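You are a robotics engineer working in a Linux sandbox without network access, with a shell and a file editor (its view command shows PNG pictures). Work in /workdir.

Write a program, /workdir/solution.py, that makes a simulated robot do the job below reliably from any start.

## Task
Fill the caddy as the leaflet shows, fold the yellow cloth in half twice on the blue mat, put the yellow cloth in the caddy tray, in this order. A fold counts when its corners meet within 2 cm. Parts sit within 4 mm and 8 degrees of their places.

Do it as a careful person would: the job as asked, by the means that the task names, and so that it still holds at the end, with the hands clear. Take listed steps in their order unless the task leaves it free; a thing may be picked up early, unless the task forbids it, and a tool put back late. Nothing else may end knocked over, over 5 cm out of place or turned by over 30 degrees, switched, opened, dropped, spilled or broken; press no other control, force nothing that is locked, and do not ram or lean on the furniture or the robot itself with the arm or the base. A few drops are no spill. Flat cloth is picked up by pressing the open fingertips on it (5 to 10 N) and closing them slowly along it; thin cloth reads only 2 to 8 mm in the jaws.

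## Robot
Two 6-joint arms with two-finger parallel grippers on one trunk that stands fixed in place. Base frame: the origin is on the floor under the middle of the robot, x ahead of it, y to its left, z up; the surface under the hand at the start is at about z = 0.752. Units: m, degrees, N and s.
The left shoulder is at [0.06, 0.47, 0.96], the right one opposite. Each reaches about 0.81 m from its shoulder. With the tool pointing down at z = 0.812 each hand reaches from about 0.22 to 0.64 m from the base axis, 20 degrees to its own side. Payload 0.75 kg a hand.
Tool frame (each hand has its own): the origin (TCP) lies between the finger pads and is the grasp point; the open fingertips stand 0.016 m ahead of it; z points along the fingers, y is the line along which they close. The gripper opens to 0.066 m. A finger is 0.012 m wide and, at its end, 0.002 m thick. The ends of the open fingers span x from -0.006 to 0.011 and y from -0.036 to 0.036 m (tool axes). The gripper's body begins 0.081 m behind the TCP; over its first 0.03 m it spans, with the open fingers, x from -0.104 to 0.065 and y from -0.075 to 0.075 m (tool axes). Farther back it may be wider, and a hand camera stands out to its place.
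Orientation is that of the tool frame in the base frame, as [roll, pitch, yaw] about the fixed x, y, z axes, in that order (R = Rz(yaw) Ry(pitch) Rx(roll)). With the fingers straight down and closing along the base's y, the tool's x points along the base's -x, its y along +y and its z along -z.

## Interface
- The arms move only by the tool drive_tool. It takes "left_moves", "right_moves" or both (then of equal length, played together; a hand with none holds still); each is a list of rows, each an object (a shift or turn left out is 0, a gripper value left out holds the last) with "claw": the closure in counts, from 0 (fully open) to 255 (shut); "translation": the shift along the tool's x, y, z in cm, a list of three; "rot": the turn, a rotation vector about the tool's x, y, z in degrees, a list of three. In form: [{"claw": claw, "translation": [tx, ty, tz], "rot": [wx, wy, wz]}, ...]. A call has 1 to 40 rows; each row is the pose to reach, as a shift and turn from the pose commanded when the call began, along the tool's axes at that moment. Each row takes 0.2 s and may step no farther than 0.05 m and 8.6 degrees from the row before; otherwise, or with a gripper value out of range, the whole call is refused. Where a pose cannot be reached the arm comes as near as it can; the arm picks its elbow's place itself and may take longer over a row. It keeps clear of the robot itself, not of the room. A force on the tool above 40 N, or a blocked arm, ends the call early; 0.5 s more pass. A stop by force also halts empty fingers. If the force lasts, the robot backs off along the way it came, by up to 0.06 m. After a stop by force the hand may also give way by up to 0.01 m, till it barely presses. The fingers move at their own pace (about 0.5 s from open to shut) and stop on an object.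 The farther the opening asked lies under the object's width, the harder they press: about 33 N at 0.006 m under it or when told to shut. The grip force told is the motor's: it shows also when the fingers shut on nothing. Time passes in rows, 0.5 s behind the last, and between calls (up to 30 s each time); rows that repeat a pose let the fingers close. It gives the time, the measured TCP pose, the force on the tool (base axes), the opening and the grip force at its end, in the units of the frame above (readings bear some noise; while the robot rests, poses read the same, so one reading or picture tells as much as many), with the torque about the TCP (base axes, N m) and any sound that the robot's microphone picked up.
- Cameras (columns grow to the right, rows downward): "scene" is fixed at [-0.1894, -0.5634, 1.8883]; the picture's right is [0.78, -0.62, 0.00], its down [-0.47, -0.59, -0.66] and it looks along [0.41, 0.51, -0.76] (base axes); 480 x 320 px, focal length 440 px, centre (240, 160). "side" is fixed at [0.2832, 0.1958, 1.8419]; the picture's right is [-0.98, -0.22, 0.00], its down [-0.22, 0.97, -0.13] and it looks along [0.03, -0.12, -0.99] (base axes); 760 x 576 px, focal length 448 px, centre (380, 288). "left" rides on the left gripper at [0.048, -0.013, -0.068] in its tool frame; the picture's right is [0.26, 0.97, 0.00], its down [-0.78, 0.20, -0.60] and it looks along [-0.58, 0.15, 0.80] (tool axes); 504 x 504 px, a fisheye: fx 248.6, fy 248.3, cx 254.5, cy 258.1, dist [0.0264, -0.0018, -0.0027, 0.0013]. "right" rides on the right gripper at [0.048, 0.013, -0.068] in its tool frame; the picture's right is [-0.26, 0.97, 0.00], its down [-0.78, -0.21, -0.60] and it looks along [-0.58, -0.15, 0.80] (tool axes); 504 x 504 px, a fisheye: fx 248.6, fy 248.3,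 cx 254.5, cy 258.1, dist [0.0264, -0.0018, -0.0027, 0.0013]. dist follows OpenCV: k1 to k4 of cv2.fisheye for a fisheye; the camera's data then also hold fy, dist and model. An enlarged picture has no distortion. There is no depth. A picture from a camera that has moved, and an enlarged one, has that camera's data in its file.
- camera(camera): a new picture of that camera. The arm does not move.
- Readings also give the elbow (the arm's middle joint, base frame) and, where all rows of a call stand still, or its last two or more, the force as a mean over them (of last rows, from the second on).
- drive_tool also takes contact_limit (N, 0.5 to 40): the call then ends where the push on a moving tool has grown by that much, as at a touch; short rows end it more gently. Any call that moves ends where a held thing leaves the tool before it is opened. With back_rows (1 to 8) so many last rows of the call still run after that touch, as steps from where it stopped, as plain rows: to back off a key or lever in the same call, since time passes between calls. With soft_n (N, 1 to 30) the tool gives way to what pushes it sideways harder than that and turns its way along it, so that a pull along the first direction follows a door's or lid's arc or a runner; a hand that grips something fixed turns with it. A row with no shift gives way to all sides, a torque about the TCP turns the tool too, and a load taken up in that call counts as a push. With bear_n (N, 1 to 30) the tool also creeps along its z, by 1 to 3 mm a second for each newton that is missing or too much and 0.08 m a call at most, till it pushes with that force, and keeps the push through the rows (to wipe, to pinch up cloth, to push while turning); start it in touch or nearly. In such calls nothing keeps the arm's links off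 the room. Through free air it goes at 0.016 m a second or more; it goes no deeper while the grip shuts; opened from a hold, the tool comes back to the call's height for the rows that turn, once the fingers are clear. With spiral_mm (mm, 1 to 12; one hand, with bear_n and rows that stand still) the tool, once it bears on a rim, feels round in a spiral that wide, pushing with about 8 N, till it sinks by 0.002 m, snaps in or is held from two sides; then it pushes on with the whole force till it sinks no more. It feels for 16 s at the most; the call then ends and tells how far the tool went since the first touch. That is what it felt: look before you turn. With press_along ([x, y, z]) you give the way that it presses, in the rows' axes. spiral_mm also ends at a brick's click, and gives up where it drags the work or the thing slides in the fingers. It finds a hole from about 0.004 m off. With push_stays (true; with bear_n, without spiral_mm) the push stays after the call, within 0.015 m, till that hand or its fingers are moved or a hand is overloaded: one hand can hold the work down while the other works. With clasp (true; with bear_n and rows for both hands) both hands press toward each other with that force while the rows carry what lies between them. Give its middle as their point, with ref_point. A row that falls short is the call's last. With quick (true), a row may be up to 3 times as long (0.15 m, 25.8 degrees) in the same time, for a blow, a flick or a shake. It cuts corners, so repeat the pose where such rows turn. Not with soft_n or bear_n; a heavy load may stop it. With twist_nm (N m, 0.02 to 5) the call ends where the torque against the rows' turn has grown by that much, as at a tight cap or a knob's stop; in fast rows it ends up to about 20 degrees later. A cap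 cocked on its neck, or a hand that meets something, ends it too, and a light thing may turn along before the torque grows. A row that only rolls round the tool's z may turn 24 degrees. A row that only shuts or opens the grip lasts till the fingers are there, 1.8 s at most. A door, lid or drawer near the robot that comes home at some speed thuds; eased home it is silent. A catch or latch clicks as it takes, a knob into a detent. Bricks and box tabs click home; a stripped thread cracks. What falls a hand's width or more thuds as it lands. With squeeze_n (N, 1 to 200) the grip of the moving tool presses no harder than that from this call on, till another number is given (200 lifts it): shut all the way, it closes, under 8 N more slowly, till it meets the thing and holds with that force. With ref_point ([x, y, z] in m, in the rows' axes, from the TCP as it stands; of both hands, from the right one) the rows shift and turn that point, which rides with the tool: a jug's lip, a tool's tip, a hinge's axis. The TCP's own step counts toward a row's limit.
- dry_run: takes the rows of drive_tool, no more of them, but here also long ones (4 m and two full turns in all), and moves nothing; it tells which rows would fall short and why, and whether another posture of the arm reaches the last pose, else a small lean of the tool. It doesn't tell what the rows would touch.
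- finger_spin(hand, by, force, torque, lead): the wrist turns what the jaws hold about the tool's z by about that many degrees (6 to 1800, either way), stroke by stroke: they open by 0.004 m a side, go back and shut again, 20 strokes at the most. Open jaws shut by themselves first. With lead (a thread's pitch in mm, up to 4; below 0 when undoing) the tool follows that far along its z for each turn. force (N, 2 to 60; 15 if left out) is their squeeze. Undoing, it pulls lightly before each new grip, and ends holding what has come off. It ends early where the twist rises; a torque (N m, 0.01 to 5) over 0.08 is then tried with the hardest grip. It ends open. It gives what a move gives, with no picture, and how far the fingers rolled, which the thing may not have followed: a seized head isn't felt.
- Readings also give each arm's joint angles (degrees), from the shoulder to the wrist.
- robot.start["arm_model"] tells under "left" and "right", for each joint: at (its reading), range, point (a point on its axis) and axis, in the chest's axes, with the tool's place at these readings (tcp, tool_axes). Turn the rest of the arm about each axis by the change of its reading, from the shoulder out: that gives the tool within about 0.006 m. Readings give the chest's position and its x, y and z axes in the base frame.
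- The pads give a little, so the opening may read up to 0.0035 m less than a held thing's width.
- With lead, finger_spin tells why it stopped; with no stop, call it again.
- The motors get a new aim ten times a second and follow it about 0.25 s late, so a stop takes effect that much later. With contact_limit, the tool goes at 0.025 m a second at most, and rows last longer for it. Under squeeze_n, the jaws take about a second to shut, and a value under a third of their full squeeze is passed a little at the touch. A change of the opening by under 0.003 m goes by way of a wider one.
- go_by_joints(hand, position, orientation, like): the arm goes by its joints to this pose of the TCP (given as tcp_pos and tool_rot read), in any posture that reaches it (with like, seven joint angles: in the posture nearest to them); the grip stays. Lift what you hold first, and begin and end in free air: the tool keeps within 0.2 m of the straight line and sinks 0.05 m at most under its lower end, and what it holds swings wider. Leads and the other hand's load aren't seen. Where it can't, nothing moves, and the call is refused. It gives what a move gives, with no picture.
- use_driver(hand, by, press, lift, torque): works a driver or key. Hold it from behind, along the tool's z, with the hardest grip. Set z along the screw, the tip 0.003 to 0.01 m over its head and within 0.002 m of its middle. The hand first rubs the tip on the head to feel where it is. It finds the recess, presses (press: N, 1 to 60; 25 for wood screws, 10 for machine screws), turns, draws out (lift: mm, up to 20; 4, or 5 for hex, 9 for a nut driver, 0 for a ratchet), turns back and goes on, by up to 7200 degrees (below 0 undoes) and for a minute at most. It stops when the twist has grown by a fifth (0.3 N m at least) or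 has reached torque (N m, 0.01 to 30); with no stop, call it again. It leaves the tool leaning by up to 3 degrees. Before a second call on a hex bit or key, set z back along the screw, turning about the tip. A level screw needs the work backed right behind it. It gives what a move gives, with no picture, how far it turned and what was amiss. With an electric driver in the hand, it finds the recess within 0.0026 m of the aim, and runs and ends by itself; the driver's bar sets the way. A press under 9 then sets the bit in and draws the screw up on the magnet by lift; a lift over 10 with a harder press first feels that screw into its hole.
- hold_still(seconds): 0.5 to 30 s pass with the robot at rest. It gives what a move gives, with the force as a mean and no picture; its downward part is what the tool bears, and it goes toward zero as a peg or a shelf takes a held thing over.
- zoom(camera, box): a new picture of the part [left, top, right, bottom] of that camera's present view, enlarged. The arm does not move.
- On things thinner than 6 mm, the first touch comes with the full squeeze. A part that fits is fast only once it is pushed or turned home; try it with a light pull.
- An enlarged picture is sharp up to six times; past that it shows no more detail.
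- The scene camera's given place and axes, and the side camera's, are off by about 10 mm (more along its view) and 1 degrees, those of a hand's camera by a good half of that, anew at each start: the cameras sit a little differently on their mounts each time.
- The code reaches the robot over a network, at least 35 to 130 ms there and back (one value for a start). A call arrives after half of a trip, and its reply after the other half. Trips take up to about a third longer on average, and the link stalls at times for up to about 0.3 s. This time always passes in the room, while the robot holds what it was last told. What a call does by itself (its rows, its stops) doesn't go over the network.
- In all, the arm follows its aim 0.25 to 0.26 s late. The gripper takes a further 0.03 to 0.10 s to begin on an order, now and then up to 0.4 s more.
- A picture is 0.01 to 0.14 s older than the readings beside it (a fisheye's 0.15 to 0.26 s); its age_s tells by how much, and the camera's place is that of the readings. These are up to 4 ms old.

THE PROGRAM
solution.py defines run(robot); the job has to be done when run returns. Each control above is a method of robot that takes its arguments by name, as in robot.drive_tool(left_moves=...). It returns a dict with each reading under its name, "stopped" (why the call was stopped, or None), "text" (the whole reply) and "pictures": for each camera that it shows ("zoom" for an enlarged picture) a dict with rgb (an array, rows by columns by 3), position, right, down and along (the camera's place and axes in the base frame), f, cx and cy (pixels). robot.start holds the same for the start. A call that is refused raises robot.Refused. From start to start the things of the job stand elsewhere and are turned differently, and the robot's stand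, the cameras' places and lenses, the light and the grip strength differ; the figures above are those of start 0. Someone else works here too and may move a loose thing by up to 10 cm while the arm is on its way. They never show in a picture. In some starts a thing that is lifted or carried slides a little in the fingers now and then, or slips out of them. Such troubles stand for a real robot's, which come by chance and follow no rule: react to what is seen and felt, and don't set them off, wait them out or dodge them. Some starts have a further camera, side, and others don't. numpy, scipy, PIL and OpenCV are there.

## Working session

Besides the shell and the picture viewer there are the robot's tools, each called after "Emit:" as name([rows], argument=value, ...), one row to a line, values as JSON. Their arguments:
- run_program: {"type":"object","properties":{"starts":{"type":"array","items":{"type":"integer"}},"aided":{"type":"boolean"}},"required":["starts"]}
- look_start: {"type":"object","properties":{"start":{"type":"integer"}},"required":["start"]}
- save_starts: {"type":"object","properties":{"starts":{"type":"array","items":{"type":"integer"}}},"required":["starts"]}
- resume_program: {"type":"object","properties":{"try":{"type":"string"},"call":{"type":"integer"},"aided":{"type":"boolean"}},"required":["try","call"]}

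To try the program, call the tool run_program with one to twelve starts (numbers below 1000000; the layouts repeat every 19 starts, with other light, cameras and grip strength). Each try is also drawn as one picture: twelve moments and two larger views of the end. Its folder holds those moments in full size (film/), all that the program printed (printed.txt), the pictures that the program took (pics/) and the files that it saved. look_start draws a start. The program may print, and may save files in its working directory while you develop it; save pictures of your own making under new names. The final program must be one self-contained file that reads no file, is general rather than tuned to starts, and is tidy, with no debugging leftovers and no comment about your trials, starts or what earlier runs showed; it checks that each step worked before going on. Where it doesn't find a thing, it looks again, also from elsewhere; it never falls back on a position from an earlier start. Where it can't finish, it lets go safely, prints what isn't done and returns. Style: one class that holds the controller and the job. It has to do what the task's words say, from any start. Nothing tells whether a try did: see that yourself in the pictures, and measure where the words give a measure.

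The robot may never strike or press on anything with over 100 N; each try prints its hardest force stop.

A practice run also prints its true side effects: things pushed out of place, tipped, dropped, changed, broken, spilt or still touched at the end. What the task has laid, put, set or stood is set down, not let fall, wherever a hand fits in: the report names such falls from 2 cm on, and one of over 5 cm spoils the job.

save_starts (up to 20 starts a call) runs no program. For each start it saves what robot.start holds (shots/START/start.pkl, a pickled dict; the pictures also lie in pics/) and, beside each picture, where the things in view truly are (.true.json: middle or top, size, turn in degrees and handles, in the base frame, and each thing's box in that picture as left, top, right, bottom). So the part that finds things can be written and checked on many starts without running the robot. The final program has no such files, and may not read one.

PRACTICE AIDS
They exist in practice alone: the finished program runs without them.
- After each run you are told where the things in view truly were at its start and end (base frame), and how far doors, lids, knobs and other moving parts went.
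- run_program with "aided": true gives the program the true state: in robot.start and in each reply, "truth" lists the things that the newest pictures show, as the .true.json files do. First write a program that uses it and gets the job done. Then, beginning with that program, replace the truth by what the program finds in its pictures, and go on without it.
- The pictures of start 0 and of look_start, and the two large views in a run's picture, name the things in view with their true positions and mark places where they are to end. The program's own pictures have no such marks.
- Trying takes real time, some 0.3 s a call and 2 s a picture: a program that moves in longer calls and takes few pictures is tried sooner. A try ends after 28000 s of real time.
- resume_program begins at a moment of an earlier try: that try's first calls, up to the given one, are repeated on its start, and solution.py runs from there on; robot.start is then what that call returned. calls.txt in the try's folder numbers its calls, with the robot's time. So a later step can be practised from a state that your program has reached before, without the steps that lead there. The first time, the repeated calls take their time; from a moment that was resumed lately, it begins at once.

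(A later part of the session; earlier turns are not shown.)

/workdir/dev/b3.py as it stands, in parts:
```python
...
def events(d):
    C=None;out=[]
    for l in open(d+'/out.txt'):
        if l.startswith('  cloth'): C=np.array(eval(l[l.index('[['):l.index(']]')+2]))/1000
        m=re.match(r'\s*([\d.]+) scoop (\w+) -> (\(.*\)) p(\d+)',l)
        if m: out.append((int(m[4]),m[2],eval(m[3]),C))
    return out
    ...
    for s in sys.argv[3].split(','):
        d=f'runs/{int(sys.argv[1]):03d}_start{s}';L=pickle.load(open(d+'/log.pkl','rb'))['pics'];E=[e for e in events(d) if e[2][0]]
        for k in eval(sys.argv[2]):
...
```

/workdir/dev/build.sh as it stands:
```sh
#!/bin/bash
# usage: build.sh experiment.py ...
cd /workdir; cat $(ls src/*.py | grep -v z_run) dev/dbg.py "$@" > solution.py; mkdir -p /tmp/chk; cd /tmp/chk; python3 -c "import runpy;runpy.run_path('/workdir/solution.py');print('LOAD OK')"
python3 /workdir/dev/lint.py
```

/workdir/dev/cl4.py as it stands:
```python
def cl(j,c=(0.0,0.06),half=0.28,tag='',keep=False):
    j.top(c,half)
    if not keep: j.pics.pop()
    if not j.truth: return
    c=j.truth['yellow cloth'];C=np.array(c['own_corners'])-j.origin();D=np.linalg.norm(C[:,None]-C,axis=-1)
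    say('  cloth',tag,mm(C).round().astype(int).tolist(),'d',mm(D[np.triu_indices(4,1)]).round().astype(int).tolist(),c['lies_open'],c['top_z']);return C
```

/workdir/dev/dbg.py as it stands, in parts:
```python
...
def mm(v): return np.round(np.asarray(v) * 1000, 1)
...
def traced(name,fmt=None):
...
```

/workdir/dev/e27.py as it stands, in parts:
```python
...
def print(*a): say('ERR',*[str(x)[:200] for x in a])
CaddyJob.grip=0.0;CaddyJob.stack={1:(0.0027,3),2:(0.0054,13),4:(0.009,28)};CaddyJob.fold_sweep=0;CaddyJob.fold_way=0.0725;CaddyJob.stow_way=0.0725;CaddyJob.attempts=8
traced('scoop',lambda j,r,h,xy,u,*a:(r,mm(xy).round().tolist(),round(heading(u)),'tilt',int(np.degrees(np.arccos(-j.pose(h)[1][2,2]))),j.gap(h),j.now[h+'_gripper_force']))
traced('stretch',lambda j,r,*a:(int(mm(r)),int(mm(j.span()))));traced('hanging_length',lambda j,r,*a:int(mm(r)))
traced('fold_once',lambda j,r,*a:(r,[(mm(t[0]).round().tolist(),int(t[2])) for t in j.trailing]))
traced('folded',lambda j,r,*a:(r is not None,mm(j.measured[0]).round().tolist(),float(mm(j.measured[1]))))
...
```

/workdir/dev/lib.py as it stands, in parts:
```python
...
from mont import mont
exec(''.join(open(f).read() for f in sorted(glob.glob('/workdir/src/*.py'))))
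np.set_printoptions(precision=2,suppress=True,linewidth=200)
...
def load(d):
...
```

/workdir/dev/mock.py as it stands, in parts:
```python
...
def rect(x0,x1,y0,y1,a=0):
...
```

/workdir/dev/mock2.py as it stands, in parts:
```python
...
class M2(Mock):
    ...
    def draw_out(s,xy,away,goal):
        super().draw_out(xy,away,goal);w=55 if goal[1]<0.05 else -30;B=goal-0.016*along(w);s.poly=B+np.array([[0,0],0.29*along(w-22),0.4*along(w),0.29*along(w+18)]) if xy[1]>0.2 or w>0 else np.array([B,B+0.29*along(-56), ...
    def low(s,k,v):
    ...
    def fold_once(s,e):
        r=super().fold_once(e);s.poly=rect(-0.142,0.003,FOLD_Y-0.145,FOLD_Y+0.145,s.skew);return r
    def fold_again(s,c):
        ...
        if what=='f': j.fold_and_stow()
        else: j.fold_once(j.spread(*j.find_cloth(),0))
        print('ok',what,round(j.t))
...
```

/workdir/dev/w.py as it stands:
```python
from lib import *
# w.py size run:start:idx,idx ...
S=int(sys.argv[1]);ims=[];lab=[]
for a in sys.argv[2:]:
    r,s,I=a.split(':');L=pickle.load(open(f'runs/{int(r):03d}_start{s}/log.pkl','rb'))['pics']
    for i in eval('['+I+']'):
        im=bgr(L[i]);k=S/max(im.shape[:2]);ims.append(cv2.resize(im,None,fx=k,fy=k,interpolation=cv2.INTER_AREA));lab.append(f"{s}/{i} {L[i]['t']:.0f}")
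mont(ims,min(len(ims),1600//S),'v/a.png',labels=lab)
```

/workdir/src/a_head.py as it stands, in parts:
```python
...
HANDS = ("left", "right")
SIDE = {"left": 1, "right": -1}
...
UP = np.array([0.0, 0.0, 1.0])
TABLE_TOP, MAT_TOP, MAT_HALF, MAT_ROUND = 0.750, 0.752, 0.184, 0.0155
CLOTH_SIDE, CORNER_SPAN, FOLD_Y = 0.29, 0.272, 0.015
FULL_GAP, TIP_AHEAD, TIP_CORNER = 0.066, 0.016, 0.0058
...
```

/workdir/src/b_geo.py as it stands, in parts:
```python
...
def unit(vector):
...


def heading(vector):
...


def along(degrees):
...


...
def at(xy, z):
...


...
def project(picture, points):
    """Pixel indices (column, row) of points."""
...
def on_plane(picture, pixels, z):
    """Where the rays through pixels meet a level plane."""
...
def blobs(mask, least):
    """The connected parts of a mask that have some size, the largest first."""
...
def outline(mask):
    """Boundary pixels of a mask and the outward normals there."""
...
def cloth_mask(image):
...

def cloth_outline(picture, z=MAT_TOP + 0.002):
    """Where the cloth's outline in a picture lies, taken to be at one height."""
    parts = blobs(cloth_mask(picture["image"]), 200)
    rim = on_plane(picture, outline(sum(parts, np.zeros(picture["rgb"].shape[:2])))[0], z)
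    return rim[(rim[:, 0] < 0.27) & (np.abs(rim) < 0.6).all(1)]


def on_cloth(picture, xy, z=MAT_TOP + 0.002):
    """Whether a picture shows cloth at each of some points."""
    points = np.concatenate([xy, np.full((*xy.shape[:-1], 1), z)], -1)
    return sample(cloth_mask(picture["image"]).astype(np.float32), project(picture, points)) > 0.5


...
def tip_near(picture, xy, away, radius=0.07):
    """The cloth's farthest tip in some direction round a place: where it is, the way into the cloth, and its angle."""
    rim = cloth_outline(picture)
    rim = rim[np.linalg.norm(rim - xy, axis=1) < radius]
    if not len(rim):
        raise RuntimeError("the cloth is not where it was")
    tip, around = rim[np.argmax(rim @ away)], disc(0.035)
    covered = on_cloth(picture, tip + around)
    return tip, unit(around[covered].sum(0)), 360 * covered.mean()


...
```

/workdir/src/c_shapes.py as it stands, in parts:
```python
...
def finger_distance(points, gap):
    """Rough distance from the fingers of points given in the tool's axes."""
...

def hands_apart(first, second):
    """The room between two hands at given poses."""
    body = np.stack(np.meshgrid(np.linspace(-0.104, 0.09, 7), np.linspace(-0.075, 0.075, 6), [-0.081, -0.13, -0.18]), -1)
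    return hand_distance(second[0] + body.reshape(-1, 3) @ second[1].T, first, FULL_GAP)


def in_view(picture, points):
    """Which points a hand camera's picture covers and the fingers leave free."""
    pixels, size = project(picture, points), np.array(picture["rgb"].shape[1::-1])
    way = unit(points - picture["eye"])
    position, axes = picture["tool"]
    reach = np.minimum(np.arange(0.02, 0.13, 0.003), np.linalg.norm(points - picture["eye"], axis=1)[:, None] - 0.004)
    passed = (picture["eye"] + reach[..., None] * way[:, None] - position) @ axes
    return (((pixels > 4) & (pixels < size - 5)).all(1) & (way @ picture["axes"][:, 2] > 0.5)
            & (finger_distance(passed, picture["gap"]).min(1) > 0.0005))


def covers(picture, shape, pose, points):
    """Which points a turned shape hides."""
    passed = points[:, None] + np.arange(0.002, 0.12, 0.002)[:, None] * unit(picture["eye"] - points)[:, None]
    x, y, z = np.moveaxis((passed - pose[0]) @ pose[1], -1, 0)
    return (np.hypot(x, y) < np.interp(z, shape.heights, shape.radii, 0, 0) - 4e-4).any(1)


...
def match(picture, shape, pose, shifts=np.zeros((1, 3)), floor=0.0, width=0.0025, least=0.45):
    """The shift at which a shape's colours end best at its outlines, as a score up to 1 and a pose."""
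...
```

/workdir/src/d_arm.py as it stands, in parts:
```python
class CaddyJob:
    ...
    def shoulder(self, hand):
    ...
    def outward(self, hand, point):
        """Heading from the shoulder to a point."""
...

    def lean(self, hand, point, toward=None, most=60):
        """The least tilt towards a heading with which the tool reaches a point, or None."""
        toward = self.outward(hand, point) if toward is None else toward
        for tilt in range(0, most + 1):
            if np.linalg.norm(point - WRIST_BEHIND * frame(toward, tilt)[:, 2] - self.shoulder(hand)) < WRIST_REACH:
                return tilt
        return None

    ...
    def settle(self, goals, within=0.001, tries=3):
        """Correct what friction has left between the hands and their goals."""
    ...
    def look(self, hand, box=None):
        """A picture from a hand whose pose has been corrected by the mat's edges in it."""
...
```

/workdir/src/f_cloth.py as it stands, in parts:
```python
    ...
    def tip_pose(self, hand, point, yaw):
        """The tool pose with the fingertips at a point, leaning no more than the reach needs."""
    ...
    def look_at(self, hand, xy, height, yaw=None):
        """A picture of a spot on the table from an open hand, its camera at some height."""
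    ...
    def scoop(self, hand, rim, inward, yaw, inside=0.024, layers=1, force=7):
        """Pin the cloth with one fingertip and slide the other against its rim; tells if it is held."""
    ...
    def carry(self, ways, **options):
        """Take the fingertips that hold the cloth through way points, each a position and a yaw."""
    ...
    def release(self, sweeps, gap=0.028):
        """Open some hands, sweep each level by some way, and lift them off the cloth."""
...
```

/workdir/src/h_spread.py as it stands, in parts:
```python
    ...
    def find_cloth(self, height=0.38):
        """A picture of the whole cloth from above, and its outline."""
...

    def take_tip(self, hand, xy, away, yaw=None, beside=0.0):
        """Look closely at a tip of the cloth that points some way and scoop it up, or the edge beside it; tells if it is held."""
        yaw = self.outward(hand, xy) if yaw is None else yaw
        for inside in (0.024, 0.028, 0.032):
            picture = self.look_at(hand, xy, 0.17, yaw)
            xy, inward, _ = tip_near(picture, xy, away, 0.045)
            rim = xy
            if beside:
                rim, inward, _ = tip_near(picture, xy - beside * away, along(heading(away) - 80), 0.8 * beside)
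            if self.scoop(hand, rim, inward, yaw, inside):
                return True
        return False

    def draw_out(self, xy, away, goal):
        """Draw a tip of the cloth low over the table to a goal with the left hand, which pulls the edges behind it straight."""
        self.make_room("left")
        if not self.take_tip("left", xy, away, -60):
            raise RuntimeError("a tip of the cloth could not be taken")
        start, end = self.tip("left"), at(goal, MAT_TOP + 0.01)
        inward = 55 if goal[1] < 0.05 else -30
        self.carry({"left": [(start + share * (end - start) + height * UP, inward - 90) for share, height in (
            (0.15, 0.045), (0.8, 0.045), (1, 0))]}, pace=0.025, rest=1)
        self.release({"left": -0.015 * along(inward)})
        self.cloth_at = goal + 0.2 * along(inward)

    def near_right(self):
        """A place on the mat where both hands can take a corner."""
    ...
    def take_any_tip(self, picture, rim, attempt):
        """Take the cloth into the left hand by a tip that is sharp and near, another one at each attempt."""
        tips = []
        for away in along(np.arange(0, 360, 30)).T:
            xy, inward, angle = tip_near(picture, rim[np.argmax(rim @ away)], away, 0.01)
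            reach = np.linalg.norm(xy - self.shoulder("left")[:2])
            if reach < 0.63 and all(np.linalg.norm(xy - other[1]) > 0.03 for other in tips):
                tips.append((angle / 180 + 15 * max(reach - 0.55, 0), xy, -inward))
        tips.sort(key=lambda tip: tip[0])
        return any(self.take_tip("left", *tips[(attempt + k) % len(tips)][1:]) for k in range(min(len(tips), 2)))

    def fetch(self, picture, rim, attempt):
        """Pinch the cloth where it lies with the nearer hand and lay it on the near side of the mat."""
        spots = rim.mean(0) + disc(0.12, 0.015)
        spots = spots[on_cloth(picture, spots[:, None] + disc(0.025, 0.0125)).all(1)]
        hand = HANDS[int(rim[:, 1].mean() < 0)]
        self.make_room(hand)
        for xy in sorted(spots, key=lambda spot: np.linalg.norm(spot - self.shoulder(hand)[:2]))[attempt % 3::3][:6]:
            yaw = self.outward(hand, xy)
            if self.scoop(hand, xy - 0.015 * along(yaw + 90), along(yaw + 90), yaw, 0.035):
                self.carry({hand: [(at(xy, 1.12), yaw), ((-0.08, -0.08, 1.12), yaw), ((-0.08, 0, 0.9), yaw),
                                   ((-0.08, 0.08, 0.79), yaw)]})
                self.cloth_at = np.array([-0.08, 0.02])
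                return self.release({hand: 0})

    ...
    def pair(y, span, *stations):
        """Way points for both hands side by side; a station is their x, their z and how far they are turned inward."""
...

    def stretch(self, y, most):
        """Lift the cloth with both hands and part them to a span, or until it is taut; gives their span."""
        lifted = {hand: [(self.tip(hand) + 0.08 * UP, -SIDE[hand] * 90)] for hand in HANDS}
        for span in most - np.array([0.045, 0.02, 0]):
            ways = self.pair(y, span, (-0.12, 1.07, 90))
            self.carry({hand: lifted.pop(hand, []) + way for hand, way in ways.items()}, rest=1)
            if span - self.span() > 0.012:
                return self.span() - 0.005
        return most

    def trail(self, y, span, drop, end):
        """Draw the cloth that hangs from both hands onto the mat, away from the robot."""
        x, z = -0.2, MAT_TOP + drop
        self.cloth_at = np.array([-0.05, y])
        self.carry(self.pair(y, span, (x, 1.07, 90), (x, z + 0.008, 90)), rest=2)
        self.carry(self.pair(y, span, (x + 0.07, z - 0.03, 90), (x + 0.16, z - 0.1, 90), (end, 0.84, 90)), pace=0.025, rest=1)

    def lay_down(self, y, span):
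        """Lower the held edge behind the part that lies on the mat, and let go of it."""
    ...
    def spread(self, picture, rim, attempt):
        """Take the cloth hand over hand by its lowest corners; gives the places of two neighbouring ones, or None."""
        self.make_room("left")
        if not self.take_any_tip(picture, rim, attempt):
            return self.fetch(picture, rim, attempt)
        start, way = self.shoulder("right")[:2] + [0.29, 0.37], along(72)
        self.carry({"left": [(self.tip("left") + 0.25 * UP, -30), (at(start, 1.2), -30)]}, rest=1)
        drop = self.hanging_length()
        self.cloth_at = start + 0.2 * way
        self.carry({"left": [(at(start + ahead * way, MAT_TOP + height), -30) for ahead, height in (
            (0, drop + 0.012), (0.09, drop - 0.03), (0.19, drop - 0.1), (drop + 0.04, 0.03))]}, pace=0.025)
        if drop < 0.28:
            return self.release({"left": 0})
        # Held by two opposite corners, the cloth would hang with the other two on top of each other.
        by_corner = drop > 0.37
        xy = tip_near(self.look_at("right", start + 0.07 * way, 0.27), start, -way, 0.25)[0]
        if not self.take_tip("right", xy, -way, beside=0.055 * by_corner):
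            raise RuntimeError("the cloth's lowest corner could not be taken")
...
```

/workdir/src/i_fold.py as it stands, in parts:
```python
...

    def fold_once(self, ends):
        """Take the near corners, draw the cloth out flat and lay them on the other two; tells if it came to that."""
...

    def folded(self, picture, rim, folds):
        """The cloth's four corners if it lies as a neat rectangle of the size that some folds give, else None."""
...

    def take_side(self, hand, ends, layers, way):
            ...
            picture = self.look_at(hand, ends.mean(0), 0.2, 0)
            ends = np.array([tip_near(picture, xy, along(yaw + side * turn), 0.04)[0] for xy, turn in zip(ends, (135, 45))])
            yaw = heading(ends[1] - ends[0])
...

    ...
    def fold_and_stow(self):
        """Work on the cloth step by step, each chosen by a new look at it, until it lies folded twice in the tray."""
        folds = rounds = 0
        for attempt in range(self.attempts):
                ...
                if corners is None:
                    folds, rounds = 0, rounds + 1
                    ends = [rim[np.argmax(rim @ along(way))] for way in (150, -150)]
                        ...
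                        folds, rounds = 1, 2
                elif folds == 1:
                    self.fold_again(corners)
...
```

View /workdir/v/a.png

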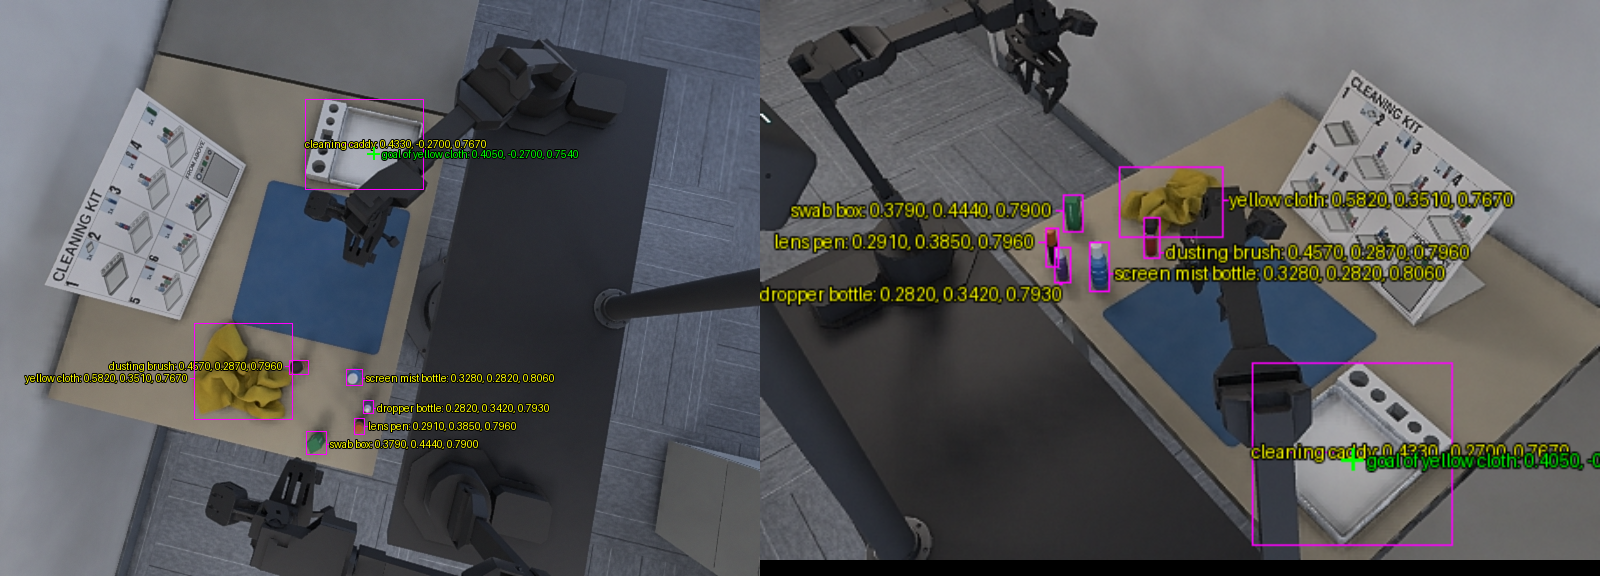

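```bash
cd /workdir && grep -h "fold_once" runs/034_*/out.txt | grep -v cloth | cut -c1-140; for s in 101 102 103 104 105 106 107 108; do grep -h "fold_once" runs/034_start$s/out.txt | grep -v cloth| sed "s/.* p/$s:/" | tr '\n' ' '; done; python3 dev/w.py 400 "37:117:23,24,25,26"
```

```text
 793.0 fold_once -> (False, [([-70.0, 131.0], 188), ([-128.0, -96.0], 129)]) p31
 860.6 fold_once -> (False, [([-146.0, 112.0], 109), ([-147.0, -166.0], 93)]) p37
 628.7 fold_once -> (False, [([-139.0, 126.0], 121), ([-155.0, -145.0], 91)]) p11
 687.9 fold_once -> (True, [([-142.0, 128.0], 98), ([-143.0, -155.0], 102)]) p16
 698.6 fold_once -> (True, [([-157.0, 109.0], 103), ([-152.0, -170.0], 95)]) p26
 483.8 fold_once -> (False, [([-141.0, 89.0], 129), ([-120.0, -194.0], 101)]) p11
 539.3 fold_once -> (False, [([-142.0, 112.0], 104), ([-137.0, -165.0], 103)]) p16
 694.4 fold_once -> (False, [([-128.0, 126.0], 135), ([-146.0, -151.0], 98)]) p28
 628.2 fold_once -> (False, [([-149.0, 130.0], 108), ([-141.0, -136.0], 149)]) p20
101:31 101:37 104:11 104:16 105:26 106:11 106:16 106:28 107:20 
```

View /workdir/v/a.png

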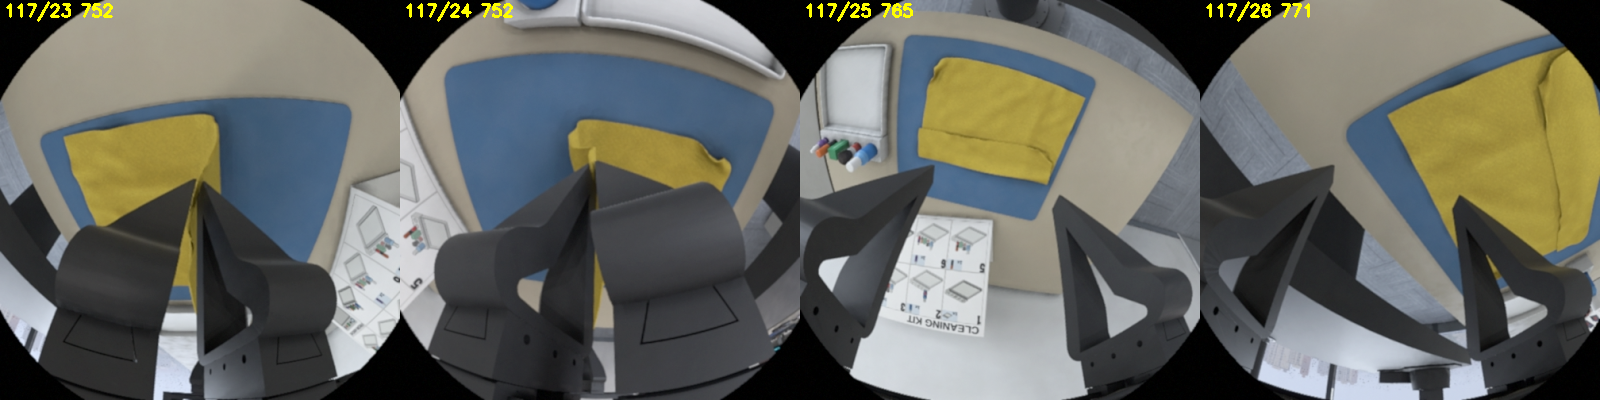

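```bash
cd /workdir && cat > dev/b6.py <<'E'
from b3 import *
def wedge(picture, tip, inward,R=0.045):
    rim = cloth_outline(picture)
    rim = rim[np.linalg.norm(rim - tip, axis=1) < R]
    rim = rim[in_view(picture, np.c_[rim, np.full(len(rim), MAT_TOP)])]
    if len(rim)<5: return 1,tip
    fits=[]
    for turn in heading(inward) + np.arange(-30, 31, 1.5):
        axes = along(turn + np.array([-45, 45]))
        local = rim @ axes
        fits.append(((local - local.min(0)).min(1).max(), axes @ local.min(0)))
    return min(fits,key=lambda f:f[0])
rows=[]
for d in sorted(glob.glob('runs/03[47]_*')):
    L=pickle.load(open(d+'/log.pkl','rb'))['pics'];C=None;prev=None
    lines=open(d+'/out.txt').read().split('\n')
    for i,l in enumerate(lines):
        if l.startswith('  cloth'): C=np.array(eval(l[l.index('[['):l.index(']]')+2]))/1000;fresh=1
        m=re.match(r'\s*([\d.]+) scoop (\w+) -> (\(.*\)) p(\d+)',l);T=[]
        if m and C is not None and fresh: r=eval(m[3]);T=[(int(m[4]),np.array(r[1])/1000,-along(r[2]),C,'s')];fresh=0
        m=re.match(r'\s*([\d.]+) fold_once -> (\(.*\)) p(\d+)',l)
        if m:
            r=eval(m[2]);n=[x for x in lines[i:] if x.startswith('  cloth')][0];C2=np.array(eval(n[n.index('[['):n.index(']]')+2]))/1000
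            T=[(int(m[3])-1+k,np.array(r[1][k][0])/1000,along(135*s),C2,'T') for k,s in enumerate((1,-1))]
        for n,xy,away,CC,kind in T:
            p=L[n]
            if p['camera'] not in HANDS: continue
            p['image']=cv2.GaussianBlur(p['rgb'].astype(np.float32),(0,0),0.8)
            try: tip,inw,ang=tip_near(p,xy,away,0.02)
            except Exception: continue
            f,c=wedge(p,tip,inw);e=np.linalg.norm(CC[:,:2]-c,axis=1).min();rows.append((f*1000,e*1000,ang,kind,d[5:8]+d[-3:],n))
rows.sort()
print(' | '.join('%.1f e%.0f a%.0f %s%s'%(r[0],r[1],r[2],r[3],(' %s/%d'%r[4:] if (r[0]<5 and r[1]>8) or r[3]=='T' else '')) for r in rows if r[0]<9),len(rows))
E
python3 dev/b6.py
```

```text
1.1 e68 a97 s 034105/8 | 1.4 e1 a96 s | 1.5 e2 a97 s | 1.5 e1 a98 s | 1.7 e2 a93 s | 1.7 e79 a99 s 034101/23 | 1.7 e2 a93 s | 2.0 e1 a95 s | 2.0 e0 a100 s | 2.1 e2 a99 s | 2.2 e1 a101 s | 2.2 e88 a99 s 034102/20 | 2.2 e1 a102 s | 2.3 e2 a103 s | 2.3 e1 a98 s | 2.4 e79 a103 s 034101/8 | 2.4 e2 a101 T 034104/15 | 2.5 e24 a105 T 034106/15 | 2.6 e1 a100 s | 2.6 e1 a95 T 034105/26 | 2.6 e70 a100 s 034106/37 | 2.7 e2 a101 s | 2.8 e46 a100 T 034106/28 | 2.8 e50 a97 T 034101/37 | 2.8 e80 a99 s 034101/39 | 2.8 e1 a96 s | 2.8 e57 a100 T 034106/11 | 2.9 e1 a103 s | 2.9 e1 a99 s | 3.0 e68 a92 s 037125/27 | 3.1 e52 a97 T 034104/11 | 3.1 e29 a108 T 034107/19 | 3.2 e2 a100 s | 3.2 e50 a98 T 034101/31 | 3.2 e2 a100 T 034104/16 | 3.3 e4 a103 T 034105/25 | 3.4 e85 a101 s 034103/16 | 3.5 e2 a100 T 037117/23 | 3.6 e3 a107 s | 3.7 e26 a110 T 034101/36 | 3.7 e45 a99 s 037121/1 | 3.7 e4 a107 s | 3.8 e9 a106 s 037115/15 | 3.9 e32 a104 s 037119/28 | 3.9 e4 a111 s | 3.9 e5 a108 s | 3.9 e4 a105 s | 3.9 e5 a104 s | 4.0 e3 a111 s | 4.2 e7 a109 s | 4.2 e5 a107 s | 4.3 e18 a110 s 037118/14 | 4.3 e5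 a110 s | 4.4 e6 a107 s | 4.4 e26 a94 s 037124/16 | 4.5 e5 a108 s | 4.5 e4 a107 s | 4.5 e2 a112 s | 4.7 e80 a107 s 034108/8 | 4.7 e71 a102 s 034102/40 | 4.7 e57 a105 T 034106/16 | 4.8 e7 a115 s | 5.1 e4 a113 s | 5.2 e3 a94 s | 5.4 e25 a113 T 037117/24 | 5.5 e30 a121 T 034104/10 | 5.8 e8 a119 s | 5.9 e25 a101 s | 6.1 e9 a122 s | 6.2 e7 a118 s | 6.3 e11 a122 s | 6.3 e24 a101 s | 6.4 e33 a104 s | 6.9 e22 a115 s | 6.9 e77 a127 s | 7.2 e12 a100 s | 7.3 e30 a130 T 034106/10 | 7.5 e37 a168 T 034101/30 | 7.8 e12 a127 s | 7.9 e10 a103 s | 8.2 e12 a136 s | 8.2 e12 a129 s | 8.2 e19 a136 T 034106/27 | 8.8 e12 a136 s 148
```

```bash
cd /workdir; grep -H "scoop right" runs/037_*/out.txt | sed "s/runs.037_start//; s/.out.txt//; s/scoop right -> //; s/'tilt', //" | awk '{printf "%s | ", $0}' | cut -c1-2500; python3 dev/w.py 400 "37:117:7,8,9" "37:121:8,9,10" "37:124:8,9" "37:114:19,20" "37:125:12,13"
```

```text
114: 535.0 (True, [-119.0, -81.0], 82, 2, 0.0017, 33.1) p10 | 114: 657.2 (True, [-1.0, -22.0], -142, 20, 0.0012, 33.8) p20 | 114: 739.8 (True, [-158.0, -29.0], 27, 1, 0.0018, 11.2) p26 | 114: 797.1 (True, [-141.0, 0.0], -47, 2, 0.0024, 24.1) p31 | 115: 492.7 (True, [-123.0, -82.0], 74, 2, 0.0016, 25.5) p8 | 115: 617.5 (True, [-174.0, 35.0], -1, 7, 0.0021, 33.4) p18 | 115: 734.3 (True, [-81.0, -123.0], 92, 2, 0.0017, 22.2) p28 | 117: 558.6 (False, [-113.0, -26.0], -103, 2, 0.0, 17.6) p9 | 117: 572.9 (False, [-113.0, -25.0], -119, 2, 0.0001, 0.1) p10 | 117: 589.1 (True, [-114.0, -25.0], -129, 2, 0.0023, 2.9) p11 | 117: 653.5 (True, [-45.0, -94.0], 59, 2, 0.0018, 21.7) p16 | 117: 736.1 (True, [-30.0, -110.0], 75, 2, 0.0016, 15.4) p22 | 118: 493.4 (True, [-144.0, -83.0], 74, 1, 0.0014, 26.0) p8 | 118: 625.4 (False, [-97.0, -83.0], 57, 2, 0.0, 20.3) p19 | 118: 639.1 (True, [-94.0,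 -80.0], 58, 2, 0.0032, 2.4) p20 | 119: 452.7 (True, [-132.0, -99.0], 79, 1, 0.0019, 11.2) p8 | 119: 608.9 (True, [-129.0, -98.0], 77, 1, 0.0027, 9.2) p21 | 119: 729.3 (False, [-132.0, 27.0], -63, 7, 0.0008, 0.1) p31 | 119: 741.6 (True, [-127.0, 28.0], -88, 14, 0.0023, 10.3) p32 | 120: 567.0 (True, [-142.0, -9.0], 52, 2, 0.0021, 16.6) p10 | 120: 630.8 (True, [-89.0, -77.0], 76, 1, 0.0019, 8.0) p15 | 120: 756.6 (True, [-133.0, -66.0], 54, 1, 0.0017, 17.6) p26 | 121: 430.3 (False, [-110.0, -43.0], -94, 2, 0.0001, 5.2) p10 | 121: 443.1 (False, [-109.0, -42.0], -95, 2, 0.0002, 0.0) p11 | 121: 456.1 (False, [-108.0, -41.0], -104, 2, 0.0, 26.2) p12 | 121: 497.8 (True, [-109.0, -98.0], 44, 2, 0.0016, 32.7) p15 | 121: 605.4 (True, [-71.0, -78.0], 64, 1, 0.0019, 13.7) p24 | 121: 665.5 (False, [-122.0, 14.0], -43, 5, 0.0001, 5.4) p29 | 121: 678.0 (False, [-117.0, 6.0], -32, 3, 0.0003, 0.1) p30 | 121: 688.6 (False, [-112.0, -10.0], -14, 1, 0.0, 25.8) p31 | 123: 587.5 (True, [-31.0, -117.0], 104, 1, 0.0021, 6.9) p8 | 123: 761.7 (True, [-116.0, -72.0], 74, 2, 0.0023, 8.3) p22 | 124: 501.5 (False, [-64.0, -53.0], -143, 13, 0.0004, 0.0) p9 | 124: 515.5 (True, [-97.0, -103.0], 31, 1, 0.0027, 9.2) p10 | 124: 610.9 (True, [-149.0, -70.0], 35, 2, 0.0025, 7.9) p17 | 124: 656.0 (True, [-149.0, -74.0], 36, 2, 0.0024, 8.6) p20 | 124: 705.9 (True, [-148.0, -77.0], 38, 2, 0.0023, 5.4) p23 | 125: 543.3 (True, [-45.0, -7.0], -17, 2, 0.0018, 16.7) p13 | 125: 647.2 (True, [-4.0, -126.0], 24, 1, 0.0026, 4.5) p21 | 125: 758.0 (True, [0.0, -53.0], 89, 1, 0.0022, 5.0) p30 | 126: 529.0 (True, [2.0, -102.0], 66, 5, 0.00
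```

View /workdir/v/a.png

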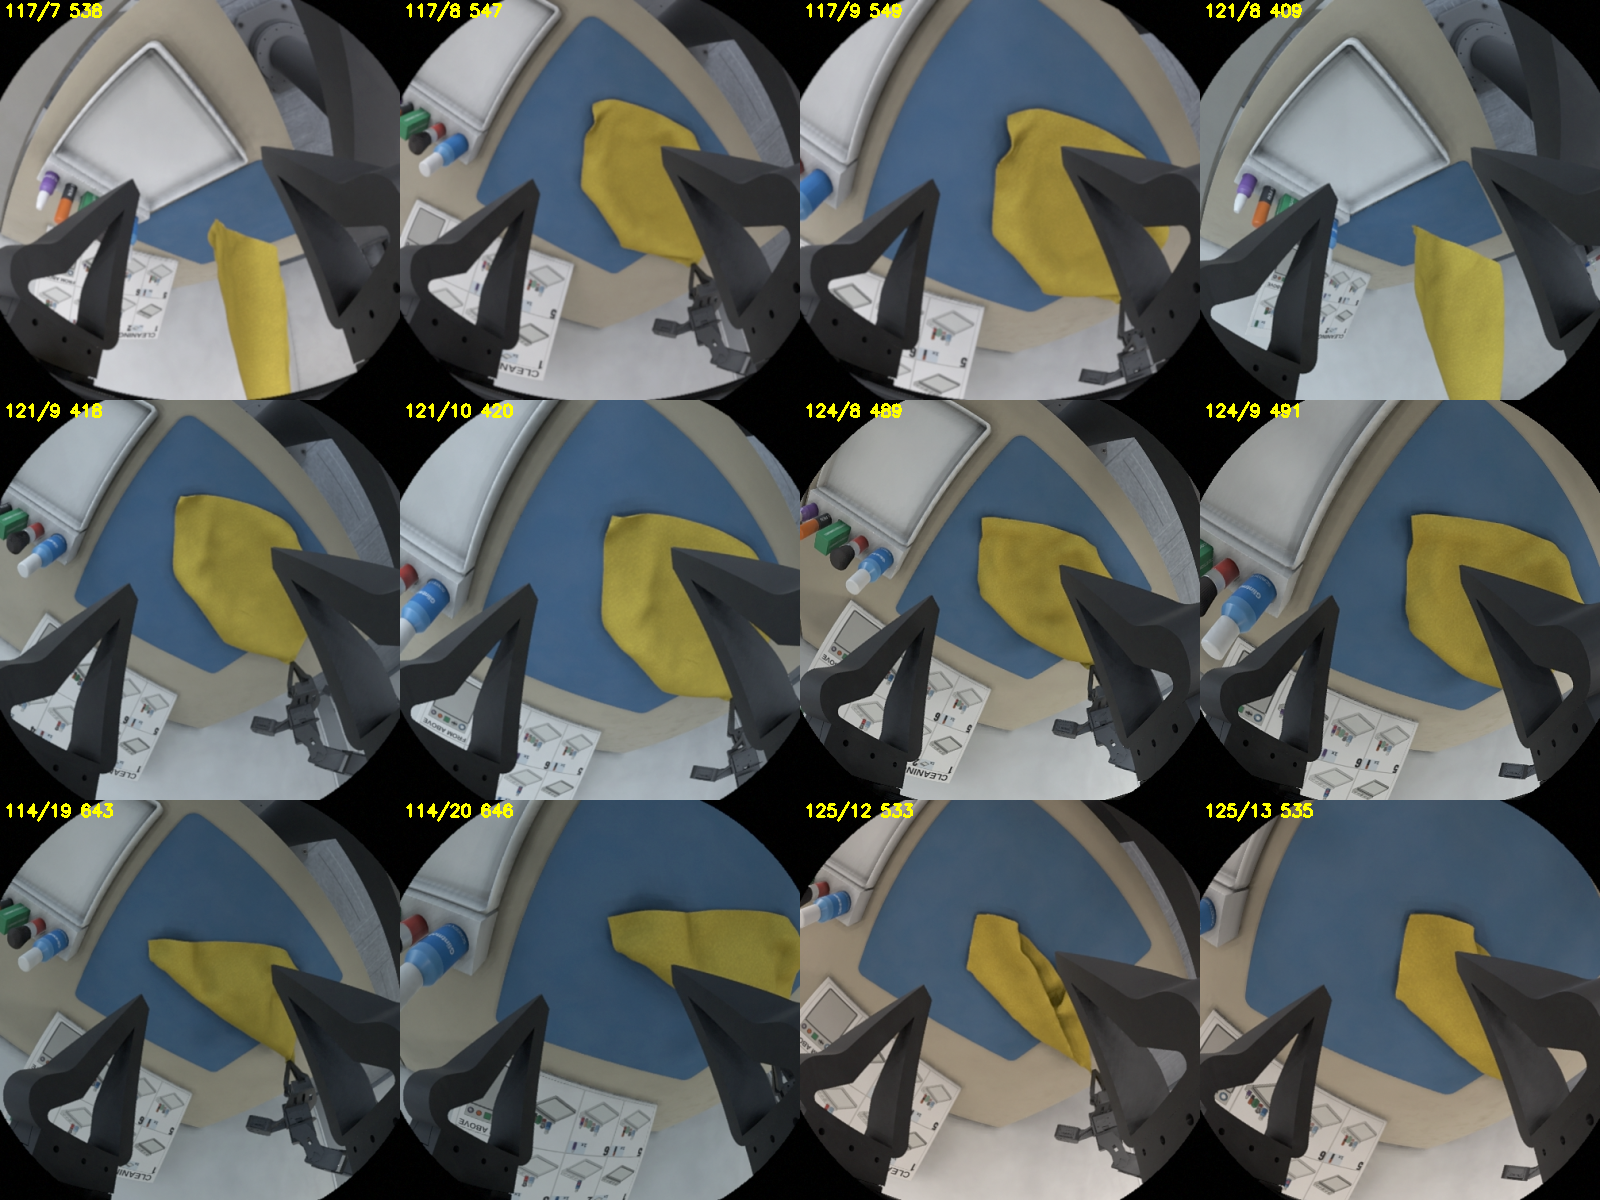

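```bash
cd /workdir && cp -r src old/v2 && cat dev/ed.py && cd dev && python3 - <<'E'
from ed import *
import re
def rw(f,a,b):
    p='/workdir/src/'+f;s=open(p).read();assert s.count(a)==1,(f,a,s.count(a));open(p,'w').write(s.replace(a,b))
def span(f,a,z,b):
    p='/workdir/src/'+f;s=open(p).read();i=s.index(a);j=s.index(z,i) if z else len(s);open(p,'w').write(s[:i]+b+s[j:])
span('c_shapes.py','def hands_apart','def in_view','''def hands_apart(first, second):
    """The room between two hands at given poses, each taken as a cluster of balls."""
    balls = np.array([[0, 0, -40], [0, -45, -110], [0, 45, -110], [-75, 0, -120], [-35, 0, -120], [40, 0, -90],
                      [0, 0, -150], [0, 0, -200]]) / 1000
    one, other = (position + balls @ axes.T for position, axes in (first, second))
    return np.linalg.norm(one[:, None] - other, axis=-1).min() - 0.066


''')
span('b_geo.py','def cloth_outline','def on_cloth','''def cloth_outline(picture, z=MAT_TOP + 0.002):
    """Where the cloth's outline in a hand's picture lies, taken to be at one height; the fingers' outline is left out."""
    pixels, normals = outline(sum(blobs(cloth_mask(picture["image"]), 200), np.zeros(picture["rgb"].shape[:2])))
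    rim, beyond = on_plane(picture, pixels, z), on_plane(picture, pixels + 6 * normals, z)
    free = clear_of_fingers(picture, np.c_[beyond, np.full(len(beyond), z)])
    return rim[free & (rim[:, 0] < 0.27) & (np.abs(rim) < 0.6).all(1)]


''')
span('c_shapes.py','def in_view','def covers','''def clear_of_fingers(picture, points):
    """Which points the fingers do not hide from their hand's camera."""
    position, axes = picture["tool"]
    reach = np.minimum(np.arange(0.02, 0.13, 0.003), np.linalg.norm(points - picture["eye"], axis=1)[:, None] - 0.004)
    passed = (picture["eye"] + reach[..., None] * unit(points - picture["eye"])[:, None] - position) @ axes
    return finger_distance(passed, picture["gap"]).min(1) > 0.0005


def in_view(picture, points):
    """Which points a hand camera's picture covers and the fingers leave free."""
    pixels, size = project(picture, points), np.array(picture["rgb"].shape[1::-1])
    return (((pixels > 4) & (pixels < size - 5)).all(1) & (unit(points - picture["eye"]) @ picture["axes"][:, 2] > 0.5)
            & clear_of_fingers(picture, points))


''')
rw('b_geo.py','''    return tip, unit(around[covered].sum(0)), 360 * covered.mean()''','''    return SimpleNamespace(xy=tip, inward=unit(around[covered].sum(0)), angle=360 * covered.mean())


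def flaw(tips):
    """How far two tips are from being flat corners at the ends of one side; under 1 they look perfect."""
    return max(abs(np.linalg.norm(tips[0].xy - tips[1].xy) - SEEN_SIDE) / 0.014, *(abs(tip.angle - 95) / 13 for tip in tips))''')
rw('a_head.py','CLOTH_SIDE, CORNER_SPAN, FOLD_Y = 0.29, 0.272, 0.015','CLOTH_SIDE, SEEN_SIDE, CORNER_SPAN, LEAST_SPAN, FOLD_Y = 0.29, 0.284, 0.272, 0.227, 0.015')
span('h_spread.py','    def take_tip','    def draw_out','''    def take_tip(self, hand, xy, away, yaw=None, beside=0.0):
        """Look closely at a tip of the cloth that points some way and scoop it up, or the edge beside it; gives the tip, or None."""
        yaw = self.outward(hand, xy) if yaw is None else yaw
        for inside in (0.024, 0.028, 0.032):
            picture = self.look_at(hand, xy, 0.17, yaw)
            tip = tip_near(picture, xy, away, 0.045)
            xy = tip.xy
            if beside:
                tip = tip_near(picture, xy - beside * away, along(heading(away) - 80), 0.8 * beside)
            if self.scoop(hand, tip.xy, tip.inward, yaw, inside):
                tip.tab = inside - 0.008
                return tip
        return None

''')
rw('h_spread.py','''            xy, inward, angle = tip_near(picture, rim[np.argmax(rim @ away)], away, 0.01)
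            reach = np.linalg.norm(xy - self.shoulder("left")[:2])
            if reach < 0.63 and all(np.linalg.norm(xy - other[1]) > 0.03 for other in tips):
                tips.append((angle / 180 + 15 * max(reach - 0.55, 0), xy, -inward))
''','''            tip = tip_near(picture, rim[np.argmax(rim @ away)], away, 0.01)
            reach = self.reach("left", tip.xy)
            if reach < 0.63 and all(np.linalg.norm(tip.xy - other[1]) > 0.03 for other in tips):
                tips.append((tip.angle / 180 + 15 * max(reach - 0.55, 0), tip.xy, -tip.inward))
''')
rw('h_spread.py','key=lambda spot: np.linalg.norm(spot - self.shoulder(hand)[:2]))','key=lambda spot: self.reach(hand, spot))')
rw('d_arm.py','''    def lean(self, hand''','''    def reach(self, hand, point):
        """Level distance from the shoulder to a point."""
        return np.linalg.norm(point[:2] - self.shoulder(hand)[:2])

    def lean(self, hand''')
span('h_spread.py','    def stretch','    def trail','''    def stretch(self, y, most):
        """Lift the cloth with both hands and part them to a span, or until it is taut; gives their span."""
        lifted = {hand: [(self.tip(hand) + 0.08 * UP, -SIDE[hand] * 90 if self.span() > 0.25 else self.yaw(hand))] for hand in HANDS}
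        for span in np.maximum(most - np.array([0.045, 0.02, 0]), LEAST_SPAN):
            ways = self.pair(y, span, (-0.12, 1.07, 90))
            self.carry({hand: lifted.pop(hand, []) + way for hand, way in ways.items()}, rest=1)
            if span - self.span() > 0.012:
                return max(self.span() - 0.005, LEAST_SPAN)
        return span

''')
rw('h_spread.py','start, -way, 0.25)[0]','start, -way, 0.25).xy')
span('i_fold.py','    def fold_once','    def folded','''    def near_ends(self, picture, rim, attempt):
        """The places of two tips on the cloth's near side, one for each hand, after bringing them within reach; or None."""
        ends = [rim[np.argmax(rim @ along(way))] for way in (150, -150)]
        if self.poor_rounds < 2 and self.reach("right", ends[1]) > 0.62 and self.reach("left", ends[1]) < 0.6:
            self.draw_out(ends[1], along(-125), self.near_right())
            picture, rim = self.find_cloth()
            ends = [rim[np.argmax(rim @ along(way))] for way in (150, -150)]
        if self.poor_rounds < 2 and ends[0][1] - ends[1][1] > 0.12 and max(map(self.reach, HANDS, ends)) < 0.62:
            return ends
        self.poor_rounds = 0
        return self.spread(picture, rim, attempt)

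    def take_ends(self, ends):
        """Take one tip of the cloth into each hand, the left one making room for the right; gives the tips as they lay."""
        left = self.take_tip("left", ends[0], along(140), -135)
        apart = self.tip("left")[:2] - ends[1]
        if left and np.linalg.norm(apart) < 0.235:
            self.carry({"left": [(at(ends[1] + 0.245 * unit(apart), 0.81), -140)]}, pace=0.02, rest=1)
        right = left and self.take_tip("right", ends[1], along(-140), 135)
        if not right:
            raise RuntimeError("a corner of the cloth could not be taken")
        return left, right

    def fold_once(self, ends):
        """Draw the cloth out flat by two tips and, if all four corners are flat, fold it; tells if it came to that."""
        self.poor_rounds += 1
        held = self.take_ends(ends)
        span = self.stretch(FOLD_Y, CORNER_SPAN)
        self.trail(FOLD_Y, span, 0.28, 0.1)
        self.carry(self.pair(FOLD_Y, span, (0.055, 0.857, 100), (0.01, 0.862, 110)), pace=0.02, rest=2)
        tips = [tip_near(self.look(hand), np.array([-0.14, FOLD_Y + SIDE[hand] * CLOTH_SIDE / 2]), along(135 * SIDE[hand]), 0.2)
                for hand in HANDS]
        self.trailing = held, tips
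        astray = max(flaw(tips), *(abs(tip.xy[0] + 0.145) / 0.035 for tip in tips))
        if astray < 3:
            self.poor_rounds, self.good_rounds = 0, self.good_rounds + 1
        if max(flaw(held), astray) > min(0.6 + 0.3 * self.good_rounds, 3):
            self.lay_down(FOLD_Y, span)
            return False
        self.lay_on(held, tips)
        return True

    def lay_on(self, held, tips):
        """Lay the two held corners on the two that lie on the mat."""
        turn = heading(tips[0].xy - tips[1].xy) - 90
        inward = {hand: along(turn - 45 * SIDE[hand]) for hand in HANDS}
        goals = {hand: (at(tip.xy + corner.tab * inward[hand], MAT_TOP + 0.008), turn - 135 * SIDE[hand])
                 for hand, corner, tip in zip(HANDS, held, tips)}
        self.carry({hand: [(goal + at(back * along(turn), height), yaw + SIDE[hand] * short) for back, height, short in (
            (0.07, 0.08, 10), (0.025, 0.04, 0), (0, 0, 0))] for hand, (goal, yaw) in goals.items()}, pace=0.018, rest=1)
        self.settle({hand: self.tip_pose(hand, *goal) for hand, goal in goals.items()}, 0.0015)
        self.release({hand: -self.fold_sweep * way for hand, way in inward.items()})
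        self.cloth_at = (tips[0].xy + tips[1].xy) / 2 + CLOTH_SIDE / 4 * along(turn)

''')
rw('i_fold.py','0.04)[0] for xy','0.04).xy for xy')
span('i_fold.py','                    folds, rounds = 0, rounds + 1','                elif folds == 1','''                    folds, ends = 0, self.near_ends(picture, rim, attempt)
                    folds = int(bool(ends) and self.fold_once(ends))
''')
rw('i_fold.py','folds = rounds = 0','folds = self.poor_rounds = self.good_rounds = 0')
E
cd /workdir && python3 - <<'E'
s=open('dev/e27.py').read()
s=s.replace("traced('fold_once',lambda j,r,*a:(r,[(mm(t[0]).round().tolist(),int(t[2])) for t in j.trailing]))",
"traced('fold_once',lambda j,r,*a:(r,[(mm(t.xy).round().astype(int).tolist(),int(t.angle)) for t in j.trailing[1]],'held',[int(t.angle) for t in j.trailing[0]],[round(float(flaw(t)),1) for t in j.trailing]))")
s=s.replace("attempts=8","attempts=12").replace(">340",">480")
open('dev/e28.py','w').write(s)
s=open('dev/mock2.py').read()
s=s.replace("r=super().fold_once(e);s.poly=rect(-0.142,0.003,FOLD_Y-0.145,FOLD_Y+0.145,s.skew);return r","r=super().fold_once(e);s.poly=rect(-0.142,0.003 if r else 0.085,FOLD_Y-0.145,FOLD_Y+0.145,s.skew);return r")
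s=s.replace("0.29*along(w-22),0.4*along(w),0.29*along(w+18)","0.29*along(w-22),0.36*along(w),0.16*along(w+45)").replace("else: j.fold_once(j.spread","else: j.poor_rounds=j.good_rounds=0;j.fold_once(j.spread")
open('dev/mock2.py','w').write(s)
E
python3 dev/mock2.py 2>&1 | cut -c1-330
```

```text
def sub(f,a,b,n=1):
    s=open('/workdir/'+f).read();assert s.count(a)>=1,(f,a);open('/workdir/'+f,'w').write(s.replace(a,b) if n==0 else s.replace(a,b,n))
def between(f,a,b,new):
    s=open('/workdir/'+f).read();i=s.index(a);k=s.index(b,i) if b else len(s);open('/workdir/'+f,'w').write(s[:i]+new+s[k:])
ok f 171
(0, 0) {'room': (0.001, 'stow.take_side.scoop')}
ok s 132
(0, 0) {}
ok f 172
(0, 0.05) {'room': (0.0, 'fold_once.lay_down.carry')}
ok s 130
(0, 0.05) {'room': (0.0, 'fold_once.lay_down.carry')}
ok f 170
(-0.05, -0.05) {'room': (0.001, 'stow.take_side.scoop'), 'apart': (0.011, 'fold_once.stretch.carry')}
ok s 132
(-0.05, -0.05) {'apart': (0.011, 'fold_once.stretch.carry')}
ok f 171
(-0.05, 0.05) {}
ok s 129
(-0.05, 0.05) {}
```

```bash
cd /workdir && dev/build.sh dev/cl4.py dev/e28.py && python3 dev/smoke.py cl4.py e28.py 2>&1 | grep -v '^  cloth' | tail -22 | cut -c1-170
```

```text
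LOAD OK
name? glob 1650
VARIANT 114 /tmp/chk/x_start114 0 0.015 0.056 (0.009, 28)
  12.2 scoop left -> (True, [10.0, 271.0], 41, 'tilt', 2, 0.002, 0) p1
  34.0 scoop left -> (True, [-172.0, 128.0], -27, 'tilt', 2, 0.002, 0) p3
  48.6 scoop right -> (True, [-145.0, -30.0], 67, 'tilt', 3, 0.002, 0) p4
  54.6 stretch -> (272, 272) p4
  66.4 fold_once -> (False, [([-146, 155], 96), ([-137, -135], 93)], 'held', [115, 70], [8.8, 0.5]) p6
  86.8 scoop left -> (True, [-146.0, 156.0], -44, 'tilt', 2, 0.002, 0) p8
  98.8 scoop right -> (True, [-136.0, -134.0], 48, 'tilt', 2, 0.002, 0) p9
 105.0 stretch -> (272, 272) p9
 118.4 fold_once -> (True, [([-146, 155], 96), ([-137, -135], 93)], 'held', [93, 95], [0.5, 0.5]) p11
 129.4 folded -> (True, [287.0, 144.0, 288.0, 144.0], 1.5) p12
 138.8 scoop left -> (True, [-91.0, 160.0], -88, 'tilt', 13, 0.002, 0) p14
 152.6 folded -> (True, [142.0, 144.0, 145.0, 140.0], 2.5) p15
 161.6 scoop right -> (True, [-67.0, -130.0], 92, 'tilt', 28, 0.002, 0) p17
 171.0 folded -> (True, [143.0, 145.0, 138.0, 146.0], 4.7) p18
ERR x
^
  File "/workdir/dev/smoke.py", line 30, in drive_tool
    def drive_tool(s,**k): raise SystemError('first move')
                           ^^^^^^^^^^^^^^^^^^^^^^^^^^^^^^^
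SystemError: first move
```

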